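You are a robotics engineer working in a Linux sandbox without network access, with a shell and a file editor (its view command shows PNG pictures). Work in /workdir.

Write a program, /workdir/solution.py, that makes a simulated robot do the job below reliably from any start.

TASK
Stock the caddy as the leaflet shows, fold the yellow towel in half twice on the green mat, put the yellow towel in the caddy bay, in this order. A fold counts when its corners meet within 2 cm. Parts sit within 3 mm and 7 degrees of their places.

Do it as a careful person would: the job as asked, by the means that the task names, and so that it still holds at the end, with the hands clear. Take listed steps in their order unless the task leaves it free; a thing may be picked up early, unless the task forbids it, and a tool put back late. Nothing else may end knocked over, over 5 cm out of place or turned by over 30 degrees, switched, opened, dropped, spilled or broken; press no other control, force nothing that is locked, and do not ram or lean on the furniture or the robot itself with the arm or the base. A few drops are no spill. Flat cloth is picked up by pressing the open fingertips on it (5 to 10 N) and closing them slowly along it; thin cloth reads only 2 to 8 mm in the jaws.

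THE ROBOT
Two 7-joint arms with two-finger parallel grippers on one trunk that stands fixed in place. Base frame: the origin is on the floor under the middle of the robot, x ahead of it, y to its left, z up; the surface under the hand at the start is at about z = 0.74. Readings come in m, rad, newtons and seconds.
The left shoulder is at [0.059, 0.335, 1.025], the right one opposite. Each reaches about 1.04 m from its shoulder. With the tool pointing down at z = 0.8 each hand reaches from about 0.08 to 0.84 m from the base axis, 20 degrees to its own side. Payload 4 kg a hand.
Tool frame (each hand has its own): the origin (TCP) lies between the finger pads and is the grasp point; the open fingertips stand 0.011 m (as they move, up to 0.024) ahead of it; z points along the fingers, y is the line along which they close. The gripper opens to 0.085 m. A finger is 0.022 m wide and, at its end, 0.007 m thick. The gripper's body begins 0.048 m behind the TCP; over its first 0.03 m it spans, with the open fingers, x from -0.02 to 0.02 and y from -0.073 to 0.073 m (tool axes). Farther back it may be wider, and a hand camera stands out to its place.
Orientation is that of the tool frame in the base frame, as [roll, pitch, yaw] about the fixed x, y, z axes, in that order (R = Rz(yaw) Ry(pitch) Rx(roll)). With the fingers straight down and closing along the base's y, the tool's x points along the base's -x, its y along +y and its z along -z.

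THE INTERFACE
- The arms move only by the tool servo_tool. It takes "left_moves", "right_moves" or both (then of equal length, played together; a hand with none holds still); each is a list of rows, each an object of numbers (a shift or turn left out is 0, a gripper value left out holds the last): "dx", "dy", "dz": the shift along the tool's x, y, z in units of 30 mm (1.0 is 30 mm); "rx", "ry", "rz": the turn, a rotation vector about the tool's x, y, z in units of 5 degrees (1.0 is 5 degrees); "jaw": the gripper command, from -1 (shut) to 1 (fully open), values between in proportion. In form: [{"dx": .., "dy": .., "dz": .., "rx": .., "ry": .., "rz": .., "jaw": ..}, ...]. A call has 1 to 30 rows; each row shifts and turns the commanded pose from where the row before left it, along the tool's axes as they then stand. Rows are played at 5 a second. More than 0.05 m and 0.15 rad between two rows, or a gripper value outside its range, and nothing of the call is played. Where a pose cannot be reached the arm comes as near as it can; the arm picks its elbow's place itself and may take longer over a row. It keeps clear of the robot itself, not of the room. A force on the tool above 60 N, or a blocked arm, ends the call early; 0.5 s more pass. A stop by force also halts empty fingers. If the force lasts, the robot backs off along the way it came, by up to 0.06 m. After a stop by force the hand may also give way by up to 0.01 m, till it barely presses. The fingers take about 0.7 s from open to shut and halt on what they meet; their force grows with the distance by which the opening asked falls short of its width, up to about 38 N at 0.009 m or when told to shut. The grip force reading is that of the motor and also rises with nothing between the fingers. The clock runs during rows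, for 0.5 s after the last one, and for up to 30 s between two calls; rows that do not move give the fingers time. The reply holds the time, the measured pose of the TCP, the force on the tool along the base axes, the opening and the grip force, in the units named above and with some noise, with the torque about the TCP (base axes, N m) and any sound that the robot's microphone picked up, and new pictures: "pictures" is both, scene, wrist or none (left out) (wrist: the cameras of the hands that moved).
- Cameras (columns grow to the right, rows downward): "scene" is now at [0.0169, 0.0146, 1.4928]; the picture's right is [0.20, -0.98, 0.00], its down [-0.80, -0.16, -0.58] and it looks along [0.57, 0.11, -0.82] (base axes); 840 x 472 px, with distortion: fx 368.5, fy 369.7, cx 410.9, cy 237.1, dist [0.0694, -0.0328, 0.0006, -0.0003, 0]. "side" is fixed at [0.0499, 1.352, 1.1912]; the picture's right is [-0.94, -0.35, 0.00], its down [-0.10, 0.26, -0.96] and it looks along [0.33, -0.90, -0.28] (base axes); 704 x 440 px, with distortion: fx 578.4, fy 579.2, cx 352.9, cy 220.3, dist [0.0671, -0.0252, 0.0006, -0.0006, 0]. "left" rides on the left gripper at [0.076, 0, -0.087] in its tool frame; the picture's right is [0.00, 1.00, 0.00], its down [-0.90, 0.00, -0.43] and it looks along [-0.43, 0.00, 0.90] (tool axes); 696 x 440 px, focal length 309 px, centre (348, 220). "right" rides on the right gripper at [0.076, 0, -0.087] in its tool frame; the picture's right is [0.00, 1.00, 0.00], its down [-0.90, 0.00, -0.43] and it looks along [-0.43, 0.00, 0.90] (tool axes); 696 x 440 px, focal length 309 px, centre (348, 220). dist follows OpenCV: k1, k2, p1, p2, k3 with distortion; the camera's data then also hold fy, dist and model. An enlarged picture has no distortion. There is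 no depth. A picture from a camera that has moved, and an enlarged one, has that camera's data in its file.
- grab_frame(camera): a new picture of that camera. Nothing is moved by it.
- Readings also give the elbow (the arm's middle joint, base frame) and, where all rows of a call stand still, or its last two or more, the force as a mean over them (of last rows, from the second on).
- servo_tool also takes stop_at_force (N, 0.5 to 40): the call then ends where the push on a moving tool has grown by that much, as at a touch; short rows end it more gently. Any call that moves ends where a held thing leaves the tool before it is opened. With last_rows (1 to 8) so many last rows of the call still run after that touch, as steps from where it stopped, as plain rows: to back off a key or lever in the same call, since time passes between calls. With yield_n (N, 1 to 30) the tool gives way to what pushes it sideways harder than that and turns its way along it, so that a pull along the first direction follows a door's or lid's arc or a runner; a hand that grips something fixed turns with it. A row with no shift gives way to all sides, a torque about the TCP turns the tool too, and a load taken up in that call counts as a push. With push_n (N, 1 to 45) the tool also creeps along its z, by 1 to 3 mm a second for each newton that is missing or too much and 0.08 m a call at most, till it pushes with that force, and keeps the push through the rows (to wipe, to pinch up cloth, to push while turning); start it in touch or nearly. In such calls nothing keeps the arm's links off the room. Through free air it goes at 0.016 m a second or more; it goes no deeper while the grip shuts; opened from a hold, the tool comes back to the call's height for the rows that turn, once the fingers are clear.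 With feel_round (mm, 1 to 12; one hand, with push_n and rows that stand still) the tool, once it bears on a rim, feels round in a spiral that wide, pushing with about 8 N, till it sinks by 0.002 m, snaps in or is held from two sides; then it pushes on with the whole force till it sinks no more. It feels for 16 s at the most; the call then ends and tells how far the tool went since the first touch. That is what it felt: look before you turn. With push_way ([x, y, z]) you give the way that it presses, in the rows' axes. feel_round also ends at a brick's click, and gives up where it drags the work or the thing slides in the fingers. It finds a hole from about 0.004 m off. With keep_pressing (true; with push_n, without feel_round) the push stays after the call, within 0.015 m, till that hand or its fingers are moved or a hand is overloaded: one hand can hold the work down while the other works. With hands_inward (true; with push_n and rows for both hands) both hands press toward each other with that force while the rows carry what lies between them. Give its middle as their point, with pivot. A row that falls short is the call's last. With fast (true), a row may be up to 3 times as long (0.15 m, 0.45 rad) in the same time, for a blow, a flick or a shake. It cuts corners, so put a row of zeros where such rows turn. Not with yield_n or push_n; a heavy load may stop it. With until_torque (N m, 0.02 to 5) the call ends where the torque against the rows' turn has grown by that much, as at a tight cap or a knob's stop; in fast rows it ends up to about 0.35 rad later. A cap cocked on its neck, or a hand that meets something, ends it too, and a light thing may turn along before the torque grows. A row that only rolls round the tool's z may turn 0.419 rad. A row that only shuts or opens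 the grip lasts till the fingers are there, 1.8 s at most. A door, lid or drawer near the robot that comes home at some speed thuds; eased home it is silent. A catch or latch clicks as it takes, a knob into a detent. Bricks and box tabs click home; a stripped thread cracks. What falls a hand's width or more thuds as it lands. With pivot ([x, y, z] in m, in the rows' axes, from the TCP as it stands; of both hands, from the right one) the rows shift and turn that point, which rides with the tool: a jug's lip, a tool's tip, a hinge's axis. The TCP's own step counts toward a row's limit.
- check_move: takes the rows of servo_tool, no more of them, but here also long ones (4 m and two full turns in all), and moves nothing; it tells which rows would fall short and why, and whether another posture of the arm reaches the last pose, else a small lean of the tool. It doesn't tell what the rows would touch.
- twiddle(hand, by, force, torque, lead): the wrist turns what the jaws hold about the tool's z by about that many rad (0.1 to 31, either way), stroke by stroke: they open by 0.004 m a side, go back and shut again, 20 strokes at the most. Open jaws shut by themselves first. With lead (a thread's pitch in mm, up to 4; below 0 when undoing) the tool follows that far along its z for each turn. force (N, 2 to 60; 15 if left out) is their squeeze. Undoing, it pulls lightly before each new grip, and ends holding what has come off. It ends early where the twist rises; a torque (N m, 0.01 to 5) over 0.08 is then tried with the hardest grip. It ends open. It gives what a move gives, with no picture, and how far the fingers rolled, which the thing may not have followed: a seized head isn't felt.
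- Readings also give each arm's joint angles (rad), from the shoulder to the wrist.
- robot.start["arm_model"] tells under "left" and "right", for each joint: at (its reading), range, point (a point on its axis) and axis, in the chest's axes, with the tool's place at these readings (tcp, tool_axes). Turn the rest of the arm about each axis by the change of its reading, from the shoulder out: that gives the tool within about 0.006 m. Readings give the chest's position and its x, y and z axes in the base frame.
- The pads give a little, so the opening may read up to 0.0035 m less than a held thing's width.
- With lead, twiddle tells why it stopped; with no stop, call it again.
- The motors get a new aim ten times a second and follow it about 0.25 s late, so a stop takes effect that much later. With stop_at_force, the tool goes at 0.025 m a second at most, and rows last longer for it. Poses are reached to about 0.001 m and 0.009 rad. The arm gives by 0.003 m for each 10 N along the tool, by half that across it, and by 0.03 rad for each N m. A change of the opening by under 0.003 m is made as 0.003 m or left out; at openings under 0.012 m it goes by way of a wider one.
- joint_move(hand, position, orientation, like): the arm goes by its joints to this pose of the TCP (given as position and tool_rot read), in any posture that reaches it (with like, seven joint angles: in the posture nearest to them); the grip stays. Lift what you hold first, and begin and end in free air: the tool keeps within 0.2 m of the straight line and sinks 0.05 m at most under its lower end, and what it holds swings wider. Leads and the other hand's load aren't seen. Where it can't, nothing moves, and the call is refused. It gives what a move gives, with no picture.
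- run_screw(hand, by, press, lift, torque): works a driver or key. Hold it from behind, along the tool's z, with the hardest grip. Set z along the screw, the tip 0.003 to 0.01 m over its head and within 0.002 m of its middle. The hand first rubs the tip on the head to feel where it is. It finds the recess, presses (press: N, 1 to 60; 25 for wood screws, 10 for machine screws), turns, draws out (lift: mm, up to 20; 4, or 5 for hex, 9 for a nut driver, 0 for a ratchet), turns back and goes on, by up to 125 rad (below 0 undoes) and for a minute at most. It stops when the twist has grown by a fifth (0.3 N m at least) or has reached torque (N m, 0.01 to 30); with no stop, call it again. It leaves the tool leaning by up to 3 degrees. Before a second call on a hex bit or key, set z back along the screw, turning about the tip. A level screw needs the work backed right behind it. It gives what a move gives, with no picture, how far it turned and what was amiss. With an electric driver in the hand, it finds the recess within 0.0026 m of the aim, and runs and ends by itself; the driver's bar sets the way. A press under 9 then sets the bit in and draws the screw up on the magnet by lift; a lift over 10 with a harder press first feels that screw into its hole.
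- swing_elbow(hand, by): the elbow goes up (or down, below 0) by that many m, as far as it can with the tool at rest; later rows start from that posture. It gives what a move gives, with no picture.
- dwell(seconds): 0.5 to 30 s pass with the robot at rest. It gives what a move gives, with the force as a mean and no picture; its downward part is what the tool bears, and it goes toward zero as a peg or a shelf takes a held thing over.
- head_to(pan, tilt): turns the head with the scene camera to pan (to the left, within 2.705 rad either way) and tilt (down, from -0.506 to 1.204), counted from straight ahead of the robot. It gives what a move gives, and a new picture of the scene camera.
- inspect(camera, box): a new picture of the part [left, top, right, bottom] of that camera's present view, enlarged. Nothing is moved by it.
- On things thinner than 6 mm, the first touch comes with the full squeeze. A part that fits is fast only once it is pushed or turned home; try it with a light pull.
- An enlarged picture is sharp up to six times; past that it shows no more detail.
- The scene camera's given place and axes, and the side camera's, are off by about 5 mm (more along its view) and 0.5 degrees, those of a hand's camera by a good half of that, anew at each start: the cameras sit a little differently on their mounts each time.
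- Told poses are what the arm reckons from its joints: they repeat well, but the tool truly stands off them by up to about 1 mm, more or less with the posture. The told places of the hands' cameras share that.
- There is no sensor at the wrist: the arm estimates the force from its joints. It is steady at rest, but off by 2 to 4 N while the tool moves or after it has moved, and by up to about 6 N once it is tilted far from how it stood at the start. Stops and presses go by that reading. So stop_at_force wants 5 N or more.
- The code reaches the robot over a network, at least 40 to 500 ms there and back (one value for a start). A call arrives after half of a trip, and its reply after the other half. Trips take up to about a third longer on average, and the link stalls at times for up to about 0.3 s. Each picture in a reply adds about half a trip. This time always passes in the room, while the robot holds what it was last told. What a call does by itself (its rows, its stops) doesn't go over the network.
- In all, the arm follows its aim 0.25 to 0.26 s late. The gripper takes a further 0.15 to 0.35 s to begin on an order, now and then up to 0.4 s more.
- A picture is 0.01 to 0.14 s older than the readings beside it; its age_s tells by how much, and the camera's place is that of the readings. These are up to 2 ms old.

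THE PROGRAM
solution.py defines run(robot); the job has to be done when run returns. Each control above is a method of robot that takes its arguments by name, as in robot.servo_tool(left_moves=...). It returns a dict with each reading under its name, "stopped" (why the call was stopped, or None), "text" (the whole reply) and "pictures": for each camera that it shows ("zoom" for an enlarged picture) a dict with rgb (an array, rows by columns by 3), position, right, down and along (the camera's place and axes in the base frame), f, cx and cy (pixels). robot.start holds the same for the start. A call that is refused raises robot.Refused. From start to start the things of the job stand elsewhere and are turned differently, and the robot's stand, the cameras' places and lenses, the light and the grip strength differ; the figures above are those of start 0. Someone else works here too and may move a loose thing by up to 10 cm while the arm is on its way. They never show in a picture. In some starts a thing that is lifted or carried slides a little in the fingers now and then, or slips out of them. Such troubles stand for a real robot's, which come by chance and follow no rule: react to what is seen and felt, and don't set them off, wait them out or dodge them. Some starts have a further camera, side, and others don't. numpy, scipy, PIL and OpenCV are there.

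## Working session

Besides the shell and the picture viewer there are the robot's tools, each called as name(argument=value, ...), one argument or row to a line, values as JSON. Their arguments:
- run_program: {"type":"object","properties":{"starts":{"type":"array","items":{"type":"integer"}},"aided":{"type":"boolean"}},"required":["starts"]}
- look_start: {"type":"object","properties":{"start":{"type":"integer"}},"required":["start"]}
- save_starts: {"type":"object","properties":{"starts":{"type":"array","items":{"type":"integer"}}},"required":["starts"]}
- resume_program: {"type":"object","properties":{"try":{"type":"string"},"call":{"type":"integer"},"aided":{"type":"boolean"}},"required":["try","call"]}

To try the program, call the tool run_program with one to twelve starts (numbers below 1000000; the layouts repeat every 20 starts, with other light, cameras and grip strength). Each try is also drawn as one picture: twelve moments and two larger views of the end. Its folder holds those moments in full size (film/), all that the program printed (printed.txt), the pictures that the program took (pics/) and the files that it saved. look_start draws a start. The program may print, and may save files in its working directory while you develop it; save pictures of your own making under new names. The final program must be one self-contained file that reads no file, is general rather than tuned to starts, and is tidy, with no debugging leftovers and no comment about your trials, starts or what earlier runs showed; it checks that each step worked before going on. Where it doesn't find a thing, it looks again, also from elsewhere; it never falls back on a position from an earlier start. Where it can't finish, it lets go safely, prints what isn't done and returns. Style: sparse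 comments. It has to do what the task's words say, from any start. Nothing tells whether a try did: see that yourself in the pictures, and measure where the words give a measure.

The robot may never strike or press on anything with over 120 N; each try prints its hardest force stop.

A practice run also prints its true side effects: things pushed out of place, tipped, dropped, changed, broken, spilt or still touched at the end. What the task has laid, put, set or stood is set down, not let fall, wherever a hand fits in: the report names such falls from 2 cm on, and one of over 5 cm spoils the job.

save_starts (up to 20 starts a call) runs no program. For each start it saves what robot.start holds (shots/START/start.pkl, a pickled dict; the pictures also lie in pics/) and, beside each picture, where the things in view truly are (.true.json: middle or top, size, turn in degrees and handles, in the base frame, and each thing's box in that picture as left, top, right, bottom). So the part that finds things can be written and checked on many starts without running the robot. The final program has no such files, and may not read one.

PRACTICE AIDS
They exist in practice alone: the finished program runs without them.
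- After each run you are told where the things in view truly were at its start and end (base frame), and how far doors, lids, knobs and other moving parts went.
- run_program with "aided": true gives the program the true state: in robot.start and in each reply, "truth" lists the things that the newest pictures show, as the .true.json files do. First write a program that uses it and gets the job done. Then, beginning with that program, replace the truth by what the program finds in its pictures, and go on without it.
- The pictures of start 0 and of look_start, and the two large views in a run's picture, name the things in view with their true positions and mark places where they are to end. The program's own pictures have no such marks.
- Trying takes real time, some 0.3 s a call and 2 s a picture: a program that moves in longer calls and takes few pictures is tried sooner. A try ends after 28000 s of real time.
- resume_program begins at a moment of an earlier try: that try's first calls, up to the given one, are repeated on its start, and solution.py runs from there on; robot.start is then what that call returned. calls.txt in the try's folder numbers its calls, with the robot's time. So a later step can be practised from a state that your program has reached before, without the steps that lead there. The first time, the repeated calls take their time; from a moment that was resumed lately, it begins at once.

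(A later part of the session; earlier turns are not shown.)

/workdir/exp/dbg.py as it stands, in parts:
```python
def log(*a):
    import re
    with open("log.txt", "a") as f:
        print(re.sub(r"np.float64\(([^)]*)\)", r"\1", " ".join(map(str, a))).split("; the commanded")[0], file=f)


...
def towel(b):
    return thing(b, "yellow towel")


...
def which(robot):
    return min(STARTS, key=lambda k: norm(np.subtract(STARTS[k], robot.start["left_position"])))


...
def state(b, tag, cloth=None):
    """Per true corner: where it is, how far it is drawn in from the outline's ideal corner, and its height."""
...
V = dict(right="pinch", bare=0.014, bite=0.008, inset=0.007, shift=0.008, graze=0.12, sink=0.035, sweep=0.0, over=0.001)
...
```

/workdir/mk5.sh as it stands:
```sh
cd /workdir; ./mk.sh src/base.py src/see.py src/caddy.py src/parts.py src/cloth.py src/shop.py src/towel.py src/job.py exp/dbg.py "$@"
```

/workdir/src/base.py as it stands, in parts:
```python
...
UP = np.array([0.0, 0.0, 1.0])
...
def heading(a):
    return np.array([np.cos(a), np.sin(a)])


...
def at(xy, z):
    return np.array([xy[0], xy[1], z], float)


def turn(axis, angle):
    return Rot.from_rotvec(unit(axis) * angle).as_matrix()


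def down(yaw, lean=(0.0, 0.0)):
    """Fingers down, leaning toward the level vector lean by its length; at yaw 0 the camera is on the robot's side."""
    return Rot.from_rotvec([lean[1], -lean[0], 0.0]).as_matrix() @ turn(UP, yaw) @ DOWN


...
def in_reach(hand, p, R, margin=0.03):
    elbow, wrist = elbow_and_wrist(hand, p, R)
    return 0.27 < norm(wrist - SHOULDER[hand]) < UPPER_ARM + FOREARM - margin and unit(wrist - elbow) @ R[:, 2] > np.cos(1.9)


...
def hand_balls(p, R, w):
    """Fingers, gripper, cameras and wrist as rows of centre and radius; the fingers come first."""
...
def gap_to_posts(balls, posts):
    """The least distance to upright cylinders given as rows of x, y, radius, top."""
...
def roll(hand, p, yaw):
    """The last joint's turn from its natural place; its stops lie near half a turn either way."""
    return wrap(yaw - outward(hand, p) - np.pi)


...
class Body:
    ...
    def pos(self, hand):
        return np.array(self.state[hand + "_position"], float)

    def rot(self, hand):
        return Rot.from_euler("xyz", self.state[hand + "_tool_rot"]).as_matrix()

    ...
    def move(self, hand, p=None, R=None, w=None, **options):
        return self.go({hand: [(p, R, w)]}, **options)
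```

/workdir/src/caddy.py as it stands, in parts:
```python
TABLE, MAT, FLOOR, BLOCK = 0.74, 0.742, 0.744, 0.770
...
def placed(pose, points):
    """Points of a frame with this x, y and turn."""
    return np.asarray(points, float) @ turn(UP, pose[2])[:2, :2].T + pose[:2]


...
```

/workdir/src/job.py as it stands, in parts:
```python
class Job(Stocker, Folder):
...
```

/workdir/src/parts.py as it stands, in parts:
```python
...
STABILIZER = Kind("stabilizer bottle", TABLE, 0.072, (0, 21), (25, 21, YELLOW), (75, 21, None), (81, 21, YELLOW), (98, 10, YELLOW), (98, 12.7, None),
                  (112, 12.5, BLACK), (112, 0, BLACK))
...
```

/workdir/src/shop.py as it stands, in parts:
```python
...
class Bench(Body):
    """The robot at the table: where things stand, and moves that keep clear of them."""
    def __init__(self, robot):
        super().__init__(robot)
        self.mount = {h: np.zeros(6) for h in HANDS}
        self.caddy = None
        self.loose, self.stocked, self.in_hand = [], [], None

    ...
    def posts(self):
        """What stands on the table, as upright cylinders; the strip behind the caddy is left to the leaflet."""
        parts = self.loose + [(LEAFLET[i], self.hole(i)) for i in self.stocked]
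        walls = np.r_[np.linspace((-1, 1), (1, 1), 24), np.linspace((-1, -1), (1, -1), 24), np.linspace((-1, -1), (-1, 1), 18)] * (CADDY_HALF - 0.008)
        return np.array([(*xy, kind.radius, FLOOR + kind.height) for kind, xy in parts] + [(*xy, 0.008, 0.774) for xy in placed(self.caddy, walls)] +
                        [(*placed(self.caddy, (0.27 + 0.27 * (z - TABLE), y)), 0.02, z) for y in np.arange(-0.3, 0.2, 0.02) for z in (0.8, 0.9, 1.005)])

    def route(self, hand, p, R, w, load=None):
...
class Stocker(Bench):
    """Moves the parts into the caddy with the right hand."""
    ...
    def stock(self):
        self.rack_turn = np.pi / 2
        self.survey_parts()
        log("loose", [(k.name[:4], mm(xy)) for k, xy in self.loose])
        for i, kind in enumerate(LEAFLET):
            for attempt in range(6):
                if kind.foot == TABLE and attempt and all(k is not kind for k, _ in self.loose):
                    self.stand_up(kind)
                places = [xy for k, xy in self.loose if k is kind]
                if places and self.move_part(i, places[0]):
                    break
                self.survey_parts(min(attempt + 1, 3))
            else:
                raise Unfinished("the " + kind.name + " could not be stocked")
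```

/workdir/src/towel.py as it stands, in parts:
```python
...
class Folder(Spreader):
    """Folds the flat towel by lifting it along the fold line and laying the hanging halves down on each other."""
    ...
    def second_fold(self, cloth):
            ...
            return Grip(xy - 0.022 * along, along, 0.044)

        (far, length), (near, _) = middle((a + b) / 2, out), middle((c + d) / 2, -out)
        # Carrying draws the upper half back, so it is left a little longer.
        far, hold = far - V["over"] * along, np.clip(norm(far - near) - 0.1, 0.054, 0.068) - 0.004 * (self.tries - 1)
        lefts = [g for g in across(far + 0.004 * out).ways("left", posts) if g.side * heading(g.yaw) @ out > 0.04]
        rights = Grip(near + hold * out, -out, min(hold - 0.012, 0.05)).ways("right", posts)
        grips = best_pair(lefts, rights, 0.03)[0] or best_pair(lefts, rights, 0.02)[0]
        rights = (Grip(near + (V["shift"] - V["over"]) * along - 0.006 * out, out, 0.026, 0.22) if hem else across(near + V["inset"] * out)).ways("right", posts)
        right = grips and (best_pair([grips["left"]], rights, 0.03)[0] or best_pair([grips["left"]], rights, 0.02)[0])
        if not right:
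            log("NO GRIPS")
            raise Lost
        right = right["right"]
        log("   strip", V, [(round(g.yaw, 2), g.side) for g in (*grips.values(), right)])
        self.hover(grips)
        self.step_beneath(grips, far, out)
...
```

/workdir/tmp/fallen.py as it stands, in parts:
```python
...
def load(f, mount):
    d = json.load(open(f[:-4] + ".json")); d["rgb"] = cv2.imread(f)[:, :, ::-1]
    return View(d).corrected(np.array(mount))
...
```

```bash
cd /workdir && cat src/parts.py && cat tmp/fallen.py
```

```text
# Colours as log(R/G), log(G/B) and log brightness, each less that of the table's wood, and the spread of the brightness.
BLACK, WHITE, CHROME, STEEL = (-0.14, -0.33, -0.75, 0.35), (-0.19, -0.35, 0.25, 0.3), (0.04, -0.08, -0.45, 0.35), (-0.12, -0.28, 0.1, 0.6)
BLUE, NAVY, YELLOW, RED = (-0.62, -0.9, -0.5, 0.4), (-0.15, -0.55, -0.6, 0.4), (0.02, 1.05, -0.05, 0.4), (0.7, 0.25, -0.75, 0.4)
GREEN, LABEL, HOLLOW = (-0.8, 0.15, -0.42, 0.4), (-0.25, -0.08, -0.2, 0.4), (0.0, -0.1, -1.4, 0.35)
IN_GLARE = {STEEL: (-0.3, -0.4, 0.55, 0.25), HOLLOW: (-0.3, -0.4, -0.6, 0.4)}
ON_SIDE = {NAVY: (-0.52, -0.87, -0.6, 0.45), YELLOW: (-0.05, 0.62, 0.02, 0.4)}


class Kind:
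    """A round part: the height of its foot and of the grip, and its profile from the foot up as height, radius (mm) and colour."""

    def __init__(self, name, foot, grip, *profile):
        self.name, self.foot, self.grip, self.profile = name, foot, grip, profile
        self.z, self.r = (np.array([p[k] for p in profile]) / 1000 for k in (0, 1))
        self.colours = [p[2] for p in profile[1:]]
        self.height, self.radius = self.z.max(), self.r.max()
        self.held = 2 * self.radius_at(grip - 0.003)
        self.freed = max(self.held, 2 * self.r[self.z > grip].max()) + 0.01

    def radius_at(self, z):
        return np.interp(z, self.z, self.r, left=0, right=0)

    def sunk(self):
        """What shows of it when it stands in its hole."""
        rim = max(BLOCK - FLOOR, self.z[0])
        return Kind(self.name, FLOOR, self.grip, (1000 * rim, 1000 * self.radius_at(rim)), *(p for p in self.profile[1:] if p[0] > 1000 * rim))

    def shows(self, points, slope):
        """Which of its points are not hidden by the part itself, seen from x at this slope."""
        s = np.arange(0.001, 0.14, 0.002)
        ray = points[:, None] + s[:, None] * [np.cos(slope), 0, np.sin(slope)]
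        return (np.hypot(ray[..., 0], ray[..., 1]) > self.radius_at(ray[..., 2]) - 0.0003).all(1)

    @functools.cache
    def looks(self, slope):
        """Points of the skin with their colours, and of the edges with their normals, as seen from x at this slope."""
        skin, edges = [], []
        for z0, z1, r0, r1, colour in zip(self.z, self.z[1:], self.r, self.r[1:], self.colours):
            if colour:
                for d in ring(8):
                    facing = unit([d[0] * (z1 - z0), d[1] * (z1 - z0), r0 - r1]) @ [np.cos(slope), 0, np.sin(slope)]
                    skin.append((*d * (r0 + r1) / 2, (z0 + z1) / 2, facing - 0.15, *colour, *(IN_GLARE if slope else ON_SIDE).get(colour, colour)))
            edges += [(0, s * self.radius_at(z), z, 0, s, 0) for z in np.arange(z0 + 0.003, z1, 0.006 / max(np.cos(slope), 0.1)) for s in (-1, 1)]
            edges += [(*d * r0, z0, *d, 0) for d in ring(6 + 2 * int(r0 / 0.0025))]
        skin, edges = np.array(skin), np.array(edges)
        return skin[self.shows(skin[:, :3], slope) & (skin[:, 3] > 0)], edges[self.shows(edges[:, :3], slope)]

    def flank(self):
        """The same for a view of its side."""
        skin, edges = self.looks(0.0)
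        ends = [(0, k * r, z, 0, 0, s) for r, z, s in ((self.r[0], 0, -1), (self.r[self.z > self.height - 0.001].max(), self.height, 1)) for k in np.linspace(-0.7, 0.7, 5)]
        return skin, np.r_[edges[np.abs(edges[:, 4]) > 0.99], ends]


OIL = Kind("oil bottle", TABLE, 0.062, (0, 18), (22, 18, NAVY), (63, 18, NAVY), (70, 18, BLUE), (85, 10, BLUE), (85, 12.7, None), (98, 12.7, BLACK), (98, 0, BLACK))
STABILIZER = Kind("stabilizer bottle", TABLE, 0.072, (0, 21), (25, 21, YELLOW), (75, 21, None), (81, 21, YELLOW), (98, 10, YELLOW), (98, 12.7, None),
                  (112, 12.5, BLACK), (112, 0, BLACK))
JAR = Kind("grease jar", TABLE, 0.056, (0, 16), (16, 16, STEEL), (46, 16, LABEL), (46, 17, None), (57.5, 16.7, GREEN), (58, 0, GREEN))
SOCKET = Kind("plug socket", TABLE, 0.058, (0, 13.5), (59, 13.5, CHROME), (63, 11.3, None), (63, 4.7, STEEL), (63, 1.5, HOLLOW), (63, 0, HOLLOW))
GAUGE = Kind("tire gauge", FLOOR, 0.086, (25, 6), (60, 6, RED), (97, 6, RED), (110, 8, CHROME), (117, 9, CHROME), (127, 5, None), (127, 0, STEEL))
PLUG = Kind("spark plug", FLOOR, 0.072, (28, 11), (40, 11, None), (46, 7, None), (62, 6, WHITE), (77, 6, WHITE), (78, 3, WHITE), (86, 3, None), (86, 0, STEEL))
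LEAFLET = (OIL, OIL, STABILIZER, GAUGE, JAR, SOCKET, PLUG, PLUG)
SUNK = [kind.sunk() for kind in LEAFLET]


class PartsView:
    """A hand camera's picture, made ready for matching the parts' looks."""

    def __init__(self, view, wood_at, opening=MAX_OPEN):
        self.view = view
        rg, gb, light = chroma(view.rgb, 0.7)
        colour = np.dstack([rg, gb, np.log(light)])
        rows, cols = np.indices(light.shape)
        self.free = ((rows < 255) | (rows < 390) & (np.abs(cols - 348) < 1200 * opening)).astype(np.float32)
        table = Plan(wood_at, 0.16, 0.005, TABLE).points
        wood = view.sample(table, colour)[view.sample(table, self.free) > 0.9]
        wood = wood[(np.abs(wood[:, :2] - (0.33, 0.42)) < 0.2).all(1)]
        colour -= np.median(wood, 0) if len(wood) > 50 else (0.33, 0.42, 4.8)
        colour[..., :2] *= np.clip((colour[..., 2:] + 1.8) / 0.7, 0, 1)
        self.image = np.dstack([np.maximum(colour, -1.4), self.free])

    def compare(self, origins, frames, skin, edges, slack):
        """With the part's points set in each of these frames: how ill its colours fit, how well its edges show, and how much of it is in view."""
        def sample(points):
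            return self.view.sample(origins[:, None] + points @ frames, self.image)

        seen = sample(skin[:, :3])
        unlike = [(((seen[..., :2] - c[:, :2]) / 0.2) ** 2).sum(-1) + ((seen[..., 2] - c[:, 2]) / c[:, 3]) ** 2 for c in (skin[:, 4:8], skin[:, 8:])]
        inner, outer = (sample(edges[:, :3] + s * slack * edges[:, 3:]) for s in (-1, 1))
        step = np.tanh(np.linalg.norm((inner - outer)[..., :3], axis=-1) / 0.35) * (inner[..., 3] * outer[..., 3] > 0.99)
        weight = seen[..., 3] * skin[:, 3] / skin[:, 3].sum()
        return np.array([(weight * np.minimum(unlike, 10)).sum(-1).min(0), step.mean(1), weight.sum(1)])

    def facing(self, feet, axes):
        """Frames whose z runs along these axes and whose x faces the camera."""
        side = np.cross(axes, self.view.pos - feet) + 1e-9
        side /= np.linalg.norm(side, axis=1, keepdims=True)
        return np.stack([np.cross(side, axes), side, np.broadcast_to(axes, side.shape)], 1)

    def match(self, kind, xy, slack, toward=None):
        """Compares a part that stands at each xy, or lies there with its top toward this bearing."""
        if toward is not None:
            axis = at(heading(toward), 0)
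            feet = np.c_[xy, np.full(len(xy), TABLE + kind.radius)] - kind.height / 2 * axis
            return self.compare(feet, self.facing(feet, axis), *kind.flank(), slack)
        feet, out = np.c_[xy, np.full(len(xy), kind.foot)], np.zeros((3, len(xy)))
        slopes = np.round(np.arctan2(self.view.pos[2] - kind.foot - 0.8 * kind.height, np.linalg.norm(self.view.pos[:2] - xy, axis=1)), 1)
        for slope in np.unique(slopes[slopes > 0.3]):
            i = np.flatnonzero(slopes == slope)
            out[:, i] = self.compare(feet[i], self.facing(feet[i], UP), *kind.looks(slope), slack)
        return out


def likeness(views, kind, xy, slack, toward=None):
    unlike, edges, seen = sum(v.match(kind, xy, slack, toward) for v in views)
    return np.exp(-(unlike + 2) / (seen + 0.2) / 2) * edges / (seen + 0.2)


def pinpoint(views, kind, xy, reach=0.005):
    """Where the part near xy stands exactly, and how well it matches."""
    for half, step, slack in ((reach, 0.001, 0.0015), (0.0015, 0.00025, 0.0008)):
        grid = Plan(xy, half, step, 0).points[..., :2]
        flat = grid.reshape(-1, 2)
        score = sum(v.match(kind, flat, slack)[1] for v in views) if step < 0.001 else likeness(views, kind, flat, slack)
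        xy = flat[ndimage.gaussian_filter(score.reshape(grid.shape[:2]), 0.8, mode="nearest").argmax()]
    return xy, float(likeness(views, kind, xy[None], 0.0015)[0])


def find_parts(views, kinds, centre, span, caddy):
    """The likeliest places of these parts beside the caddy or in its bay, as pairs of kind and place."""
    plan = Plan(centre, span + 0.1, 0.0025, 0)
    xy = plan.points.reshape(-1, 3)[:, :2]
    beside = (np.abs(local(caddy, xy)) > CADDY_HALF + 0.005).any(1) & (np.abs(xy[:, 1] - centre[1]) < span)
    in_bay = (np.abs(local(caddy, xy) - BAY) < BAY_HALF - 0.02).all(1)
    peaks = []
    for kind in set(kinds):
        score, keep = np.zeros((plan.n, plan.n)), beside | in_bay & (kind.foot == TABLE)
        score.flat[keep] = likeness(views, kind, xy[keep], 0.002)
        peaks += [(score.flat[i], kind, xy[i]) for i in np.flatnonzero((score == ndimage.maximum_filter(score, 15)) & (score > 0.08))]
    found = []
    for _, kind, xy in sorted(peaks, key=lambda p: -p[0]):
        if sum(k is kind for k, _ in found) < kinds.count(kind) and all(norm(xy - q) > kind.radius + k.radius - 0.003 for k, q in found):
            found.append((kind, pinpoint(views, kind, xy)[0]))
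    return found


def find_fallen(views, kind, xy, span, posts):
    """The likeliest middle of a part that lies on its side near xy and clear of the posts, the bearing of its top, and how well it matches."""
    bearings = np.arange(24) * np.pi / 12
    for half, step, slack in ((span, 0.006, 0.004), (0.006, 0.0015, 0.002)):
        grid = Plan(xy, half, step, 0).points.reshape(-1, 3)[:, :2]
        free = (np.linalg.norm(grid[:, None] - posts[:, :2], axis=-1) > posts[:, 2] + kind.radius - 0.004).all(1)
        scores = free * np.array([likeness(views, kind, grid, slack, b) for b in bearings])
        k, i = np.unravel_index(scores.argmax(), scores.shape)
        xy, toward, bearings = grid[i], bearings[k], bearings[k] + np.linspace(-0.16, 0.16, 9)
    return xy, toward, float(scores.max())
import json, glob, time, sys, ast, re
src = "".join(open("/workdir/src/%s.py" % n).read() for n in ("base", "see", "caddy", "parts", "shop"))
exec(src)
def load(f, mount):
    d = json.load(open(f[:-4] + ".json")); d["rgb"] = cv2.imread(f)[:, :, ::-1]
    return View(d).corrected(np.array(mount))
for run, nums in (("095_start39", (60, 62, 64, 67, 69, 71)), ("095_start34", (140, 143, 145, 147, 150, 152))):
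    l = open("runs/%s/log.txt" % run).readline()[4:]
    m, c, mat = ast.literal_eval("(" + l.replace("] [", "], [") + ")")
    c = np.array(c)
    views = [PartsView(load("runs/%s/pics/%03d_right.png" % (run, n), m[1]), placed(c, (0.04, -0.23))) for n in nums]
    b = Stocker.__new__(Stocker); b.caddy = c; b.stocked = [0, 1] if "34" in run else []
    b.loose = find_parts(views, list(LEAFLET), placed(c, (0.03, -0.21)), 0.25, c)
    print("  standing", [(k.name[:4], (1000 * xy).round().tolist()) for k, xy in b.loose])
    for kind in (OIL, STABILIZER, JAR, SOCKET):
        t = time.time()
        xy, to, s = find_fallen(views, kind, placed(c, (0.03, -0.15)), 0.27, b.posts())
        print("  ", kind.name, (1000 * xy).round(), round(np.degrees(to)), round(s, 3), "%.1fs" % (time.time() - t))
        if kind in (OIL, STABILIZER) and s > 0.08:
            t = time.time()
            bay, turns = placed(c, BAY), np.arange(24) * np.pi / 12
            upright = [turn(UP, a) for a in turns]
            last = b.plan_turn(kind, xy, to, (0.8, 0.65, 0.95), upright)
            good = [a for a in turns if all(b.plan_turn(kind, bay, a + k, (0.8,), upright) for k in (-0.15, 0.15))]
            plan = last or b.plan_turn(kind, xy, to, (0, 0.15, -0.15, 0.3, -0.3, 0.45, -0.45), [lying(a) for a in good])
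            print("     plan", bool(last), np.degrees(good).round(), plan and [(p.round(3), round(yaw_lean(R)[0], 2), yaw_lean(R)[1].round(2)) for p, R in plan], "%.1fs" % (time.time() - t))
for c in ((0.425, -0.21), (0.425, -0.01), (0.625, -0.21), (0.625, -0.01), (0.525, -0.11)):
    b.caddy, b.loose = np.r_[c, 0], []
    for kind, b.stocked in ((STABILIZER, [0, 1]), (SOCKET, [0, 1, 2, 3, 4])):
        bay = placed(b.caddy, BAY)
        print(c, kind.name, np.degrees([a for a in turns if all(b.plan_turn(kind, bay, a + k, (0.8,), upright) for k in (-0.15, 0.15))]).round())
```

```bash
cd /workdir && python3 - <<'E'
import re
s=open('src/towel.py').read()
s=s.replace("out, 0.026, 0.22) if hem","out, 0.034, 0.22) if hem")
open('src/towel.py','w').write(s)
E
cat > tmp/fallen2.py <<'E'
import json, glob, time, sys, ast, re
src = "".join(open("/workdir/src/%s.py" % n).read() for n in ("base", "see", "caddy", "parts", "shop"))
exec(src)
l = open("runs/095_start34/log.txt").readline()[4:]
m, c, mat = ast.literal_eval("(" + l.replace("] [", "], [") + ")")
print(c)
b = Stocker.__new__(Stocker); b.caddy = np.array(c); b.stocked=[0,1]; b.loose=[]
kind=STABILIZER; xy=np.array([0.77,-0.495]); toward=np.radians(300)
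posts=b.posts()
for lean, yaw in itertools.product((0,.3,-.3,.45,-.45,-.6,.8), (toward, toward+np.pi)):
    p, R = at(xy + (kind.grip - kind.height / 2) * heading(toward), FLOOR + 0.025), down(yaw, -lean * heading(toward))
    balls = hand_balls(p, R, kind.freed + 0.012)
    print(lean, round(yaw,2), round(roll("right",p,yaw),2), in_reach("right",p,R,.02), in_reach("right",p+.06*UP,R,.01), round(gap_to_posts(balls,posts),3), round((balls[8:, 2] - balls[8:, 3]).min(),3))
E
python3 tmp/fallen2.py; python3 tmp/fallen.py | head -20; grep -n "FLOOR\|^BAY\|CADDY_HALF" src/caddy.py src/see.py | head
```

```text
[0.5257, -0.1607, 0.001]
0 5.24 2.33 False False -0.01 0.809
0 8.38 -0.81 False False -0.01 0.809
0.3 5.24 2.33 False False -0.003 0.806
0.3 8.38 -0.81 False False -0.003 0.806
-0.3 5.24 2.33 True True -0.016 0.806
-0.3 8.38 -0.81 True True -0.016 0.806
0.45 5.24 2.33 False False -0.003 0.803
0.45 8.38 -0.81 False False -0.003 0.803
-0.45 5.24 2.33 True True -0.017 0.803
-0.45 8.38 -0.81 True True -0.017 0.803
-0.6 5.24 2.33 True True -0.017 0.789
-0.6 8.38 -0.81 True True -0.017 0.799
0.8 5.24 2.33 False False -0.004 0.791
0.8 8.38 -0.81 False False -0.004 0.764
  standing [('oil ', [563.0, -293.0]), ('spar', [361.0, -282.0]), ('grea', [657.0, -276.0]), ('spar', [361.0, -330.0]), ('tire', [361.0, -377.0]), ('stab', [429.0, -420.0]), ('plug', [294.0, -368.0])]
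   oil bottle [ 646. -367.] 15 0.385 9.7s
     plan False [  0.  15.  75.  90. 105. 120. 135. 150. 165. 270. 285. 300. 315. 330.
 345.] [(array([ 0.659, -0.363,  0.769]), -2.88, array([0., 0.])), (array([ 0.432, -0.105,  0.773]), -2.88, array([-0., -0.]))] 0.3s
   stabilizer bottle [535. -44.] 92 0.017 8.9s
   grease jar [ 696. -275.] 158 0.107 5.8s
   plug socket [ 373. -299.] 245 0.272 5.9s
  standing [('grea', [541.0, -495.0]), ('spar', [411.0, -382.0]), ('spar', [411.0, -334.0]), ('plug', [395.0, -506.0]), ('tire', [411.0, -429.0])]
   oil bottle [ 673. -110.] 126 0.026 9.4s
   stabilizer bottle [ 770. -495.] 300 0.222 8.7s
     plan False [ 75.  90. 105. 120. 135. 150. 255. 270. 285. 300. 315. 330.] None 0.3s
   grease jar [ 553. -467.] 245 0.095 5.7s
   plug socket [ 418. -294.] 260 0.36 6.5s
(0.425, -0.21) stabilizer bottle [ 75.  90. 105. 120. 135. 270. 285. 300. 315. 330.]
(0.425, -0.21) plug socket [ 75.  90. 105. 120. 135. 270. 285. 300. 315. 330.]
(0.425, -0.01) stabilizer bottle [  0.  90. 105. 120. 135. 150. 165. 180. 270. 285. 300. 315. 330. 345.]
(0.425, -0.01) plug socket [ 90. 105. 120. 135. 150. 165. 180. 270. 285. 300. 315. 330.]
(0.625, -0.21) stabilizer bottle [ 75.  90. 105. 120. 135. 150. 165. 180. 195. 210. 225. 240. 255. 270.
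 285. 300.]
(0.625, -0.21) plug socket [ 90. 105. 120. 135. 150. 165. 180. 195. 210. 225. 240. 255. 270. 285.
src/caddy.py:3:TABLE, MAT, FLOOR, BLOCK = 0.74, 0.742, 0.744, 0.770
src/caddy.py:7:BAY, BLOCK_MIDDLE = np.array([-0.056, 0.0]), np.array([0.096, 0.0])
src/caddy.py:8:BAY_HALF, CADDY_HALF = np.array([0.098, 0.107]), np.array([0.158, 0.111])
```

```bash
cd /workdir && python3 - <<'E'
import json,glob
import numpy as np
for s in range(20):
    fs=sorted(glob.glob('shots/%d/pics/*scene*.true.json'%s))
    if not fs: continue
    d=json.load(open(fs[0]))
    ts=d if isinstance(d,list) else d.get('things',d.get('truth'))
    c=[t for t in ts if 'caddy' in t['name'] and 'leaflet' not in t['name']][0]
    l=[t for t in ts if 'leaflet' in t['name']]
    if l:
        l=l[0]
        k='centre' if 'centre' in l else 'top'
        print(s, np.round(np.array(l[k])-np.array(c['centre']),3), l.get('size'), l.get('yaw'))
E
```

```text
Traceback (most recent call last):
  File "<stdin>", line 13, in <module>
KeyError: 'centre'
```

```bash
cd /workdir && python3 - <<'E'
import json,glob
import numpy as np
for s in range(20):
    fs=sorted(glob.glob('shots/%d/pics/*scene*.true.json'%s))
    if not fs: continue
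    d=json.load(open(fs[0]))
    ts=d if isinstance(d,list) else d.get('things',d.get('truth'))
    c=[t for t in ts if 'caddy' in t['name'] and 'leaflet' not in t['name']]
    l=[t for t in ts if 'leaflet' in t['name']]
    if s==0: print(c,l)
    if l and c:
        l=l[0]; c=c[0]
        g=lambda t: np.array(t.get('centre',t.get('top',t.get('middle'))))
        print(s, np.round(g(l)-g(c),3), l.get('size'), l.get('yaw'))
E
```

```text
[{'name': 'caddy bay', 'top': [0.519, -0.01, 0.744], 'size': [0.214, 0.196], 'yaw': -90.0}, {'name': 'tractor caddy', 'centre': [0.575, -0.01, 0.757], 'size': [0.222, 0.316, 0.034], 'yaw': -90.0, 'tilt': 0, 'foot_top_z': [0.74, 0.774], 'box': [409, 177, 515, 299]}] []
4 [ 0.397 -0.121  0.129] [0.42, 0.193, 0.265] -94.0
7 [ 0.409 -0.069  0.129] [0.42, 0.193, 0.265] -98.0
10 [ 0.42  -0.105  0.129] [0.42, 0.193, 0.265] -93.0
11 [ 0.38  -0.117  0.129] [0.42, 0.193, 0.265] -92.0
15 [ 0.418 -0.067  0.129] [0.42, 0.193, 0.265] -91.0
18 [ 0.402 -0.129  0.129] [0.42, 0.193, 0.265] -83.0
19 [ 0.389 -0.113  0.129] [0.42, 0.193, 0.265] -92.0
```

```bash
cd /workdir && python3 - <<'E'
s=open('src/shop.py').read()
s=s.replace("self.loose, self.stocked, self.in_hand = [], [], None","self.loose, self.stocked, self.rack, self.in_hand = [], [], [], None")
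s=s.replace("""[(*xy, 0.008, 0.774) for xy in placed(self.caddy, walls)] +
""","""[(*xy, 0.008, 0.774) for xy in placed(self.caddy, walls)] +
                        [(*xy, 0.028, 0.772) for xy in self.rack] +
""")
s=s.replace("""        log("loose", [(k.name""","""        self.rack = [xy for kind, xy in self.loose if kind.foot == FLOOR]
        log("loose", [(k.name""")
open('src/shop.py','w').write(s)
E
cat > exp/a9.py <<'E'


LIMIT = 800
_in_bay, _posts, _stock, _put, _run = Folder.lies_in_bay, Bench.posts, Stocker.stock, Stocker.put, run


def lies_in_bay(self, cloth):
    ok = _in_bay(self, cloth)
    log("VERDICT", ok, self.state["clock"])
    return ok and self.state["clock"] > 660


def posts(self):
    keep, self.stocked = self.stocked, list(range(8))
    out = _posts(self)
    self.stocked = keep
    return out


def put(self, i, R):
    if i in DROPS:
        DROPS.remove(i)
        p, S = self.pos("right"), self.rot("right")
        self.move("right", p + 0.005 * UP, turn(S[:, 1], 0.6 * (-1) ** i) @ S, speed=0.05)
        self.move("right", w=0.07)
        self.move("right", p + 0.09 * UP, S)
        self.move("right", w=0.0)
        log("DROPPED", i)
        return False
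    return _put(self, i, R)


def run(robot):
    global DROPS
    k = which(robot)
    if k in (10, 11):
        DROPS = [0, 2, 5] if k == 10 else [1, 2, 4]
        Job.put = put
        Job.fold = lambda self: None
    else:
        V.update([dict(right="pinch", inset=0.007), dict(right="hem"), dict(right="pinch", inset=0.016)][k % 3])
        Job.stock = Job.check_stock = lambda self: None
        Job.posts, Job.lies_in_bay = posts, lies_in_bay
    log("V", k, V)
    _run(robot)
E
./mk5.sh exp/a9.py && timeout 300 python3 tmp/fake4.py 0 10 2>&1 | tail -8
```

```text
  survey 8 1
  survey 9 2
  survey 10 2
  unreachable 1186 right [ 0.301 -0.13   0.783] [0.07 0.21]
  unreachable 1187 right [ 0.301 -0.13   0.783] [0.07 0.21]
  unreachable 1188 right [ 0.301 -0.13   0.783] [0.07 0.21]
  survey 12 2
  done 13 15s
```

```bash
cd /workdir && cat tmp/fake4.py | head -70; timeout 300 python3 tmp/fake4.py 0 2>&1 | tail -30
```

```text
import sys,os,time; sys.path.insert(0,'/workdir/tmp')
from fake import *
import solution as S
os.makedirs('/workdir/tmp/f',exist_ok=True); os.chdir('/workdir/tmp/f')

def pic(b,hand,poly,box=(0,0,696,440)):
    k=696/(box[2]-box[0])
    R=b.rot(hand); p=b.pos(hand)
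    j=dict(position=p+R@[.076,0,-.087],right=R@[0,1,0],down=R@[-.9,0,-.43],along=R@[-.43,0,.9],f=309*k,cx=(348-box[0])*k,cy=(220-box[1])*k,rgb=np.zeros((440,696,3),np.uint8))
    j['rgb'][:]=(70,80,65); v=S.View(j)
    cv2.fillPoly(v.rgb,[np.round(v.project([S.at(q,.744) for q in poly])).astype(np.int32)],(200,150,50)); v.rgb+=np.random.randint(0,6,v.rgb.shape,dtype=np.uint8); return j
def rect(x0,x1,y0,y1): return np.array([(x0,y0),(x1,y0),(x1,y1),(x0,y1)])
for k in map(int,sys.argv[1:]):
    r=Fake(k,[]); b=S.Folder(r); c=np.array(S.thing(b,'tractor caddy')['centre']); b.caddy=np.r_[c[:2],0]; m=b.mat=c[:2]+[.025,.345]
    b.stocked=list(range(8))
    e=np.array([max(m[0]-.125,.42),m[1]-.042]); o=S.heading(.75*S.bearing(e-(.06,0))); half=rect(-.015,.155,-.15,.15)@np.array([o,S.left_of(o)])+e
    quarter=rect(-.015,.152,-.15,.005)+(e[0],m[1])
    flat=rect(-.15,.15,-.163,.163)+m
    ear=np.array([(-.15,-.163),(.12,-.163),(.15,-.133),(.15,.163),(-.15,.163)])+m
    inbay=rect(-.083,.083,-.078,.078)+(c[0]-.056,c[1])
    seq=[rect(-.07,.07,-.1,.1)+m,np.array([(-.15,-.15),(.15,-.15),(.15,.15)])+m,ear,ear,flat,half,rect(-.015,.185,-.15,.045)+(e[0],m[1]),flat,half,quarter,quarter,inbay,inbay,inbay,inbay]
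    good=[0,0,0,0,0,0,0,1,0,0,1,1]
    st=dict(i=-1)
    old=b.survey_towel
    def survey(m):
        st['i']+=1; print('  survey',st['i'],b.folds); return old(m)
    b.survey_towel=survey
    r.grab_frame=lambda camera: dict(r.s,pictures={camera:pic(b,camera if camera!='scene' else 'left',seq[st['i']])})
    r.inspect=lambda camera,box: dict(r.s,pictures={'zoom':pic(b,camera,seq[st['i']],box)})
    S.LIMIT=9999; b.sight_caddy=lambda h: list(range(8)); S.Folder.lies_in_bay=getattr(S,'_in_bay',S.Folder.lies_in_bay)
    S.bare=lambda *a:0.0
    ob=b.look_in_bay
    def bay():
        st['i']+=1; return ob()
    b.look_in_bay=bay
    os_=r.servo_tool
    def servo(**kw):
        if 'stop_at_force' in kw: kw={h:v[:1] for h,v in kw.items() if 'moves' in h}; kw={h:[dict(x,**{a:x[a]*.1 for a in('dx','dy','dz','rx','ry','rz')}) for x in v] for h,v in kw.items()}
        n=max(len(v) for h,v in kw.items() if 'moves' in h)
        for i in range(n):
            out=os_(**{h:v[i:i+1] for h,v in kw.items() if 'moves' in h}); r.s['clock']=min(r.s['clock'],500); b.state.update(out)
            B={h:S.hand_balls(b.pos(h),b.rot(h),b.width(h)) for h in S.HANDS}
            g=min(S.gap_to_posts(B[h][4:],b.posts()) for h in B); gb=S.gap_between(*[np.r_[B[h],S.arm_balls(h,b.pos(h),b.rot(h))] for h in B])
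            rr=max(abs(S.roll(h,b.pos(h),S.yaw_lean(b.rot(h))[0])) for h in B)
            if g<.004 or gb<.005 or rr>2.8: print('   ',st['i'],'gap',round(g,3),round(gb,3),'roll',round(rr,2),S.mm(b.pos('left')),S.mm(b.pos('right')))
        if b.jaw['left']<-.99 or True: r.s['left_gripper_width']=max(r.s['left_gripper_width'],.0035); out['left_gripper_width']=r.s['left_gripper_width']
        return out
    r.servo_tool=servo; t=time.time(); print(k,m)
    b.fold(); print('  done',st['i'],'%.0fs'%(time.time()-t))
0 [0.6   0.335]
  survey 0 0
  survey 1 0
  survey 2 0
  survey 3 0
  survey 4 0
  survey 5 1
    5 gap 0.152 0.005 roll 0.53 [617, 362, 772] [462, 286, 816]
  survey 6 2
  survey 7 0
  survey 8 1
    8 gap 0.152 0.005 roll 0.54 [617, 362, 772] [462, 287, 816]
  survey 9 2
  survey 10 2
  survey 12 2
  done 13 15s
```

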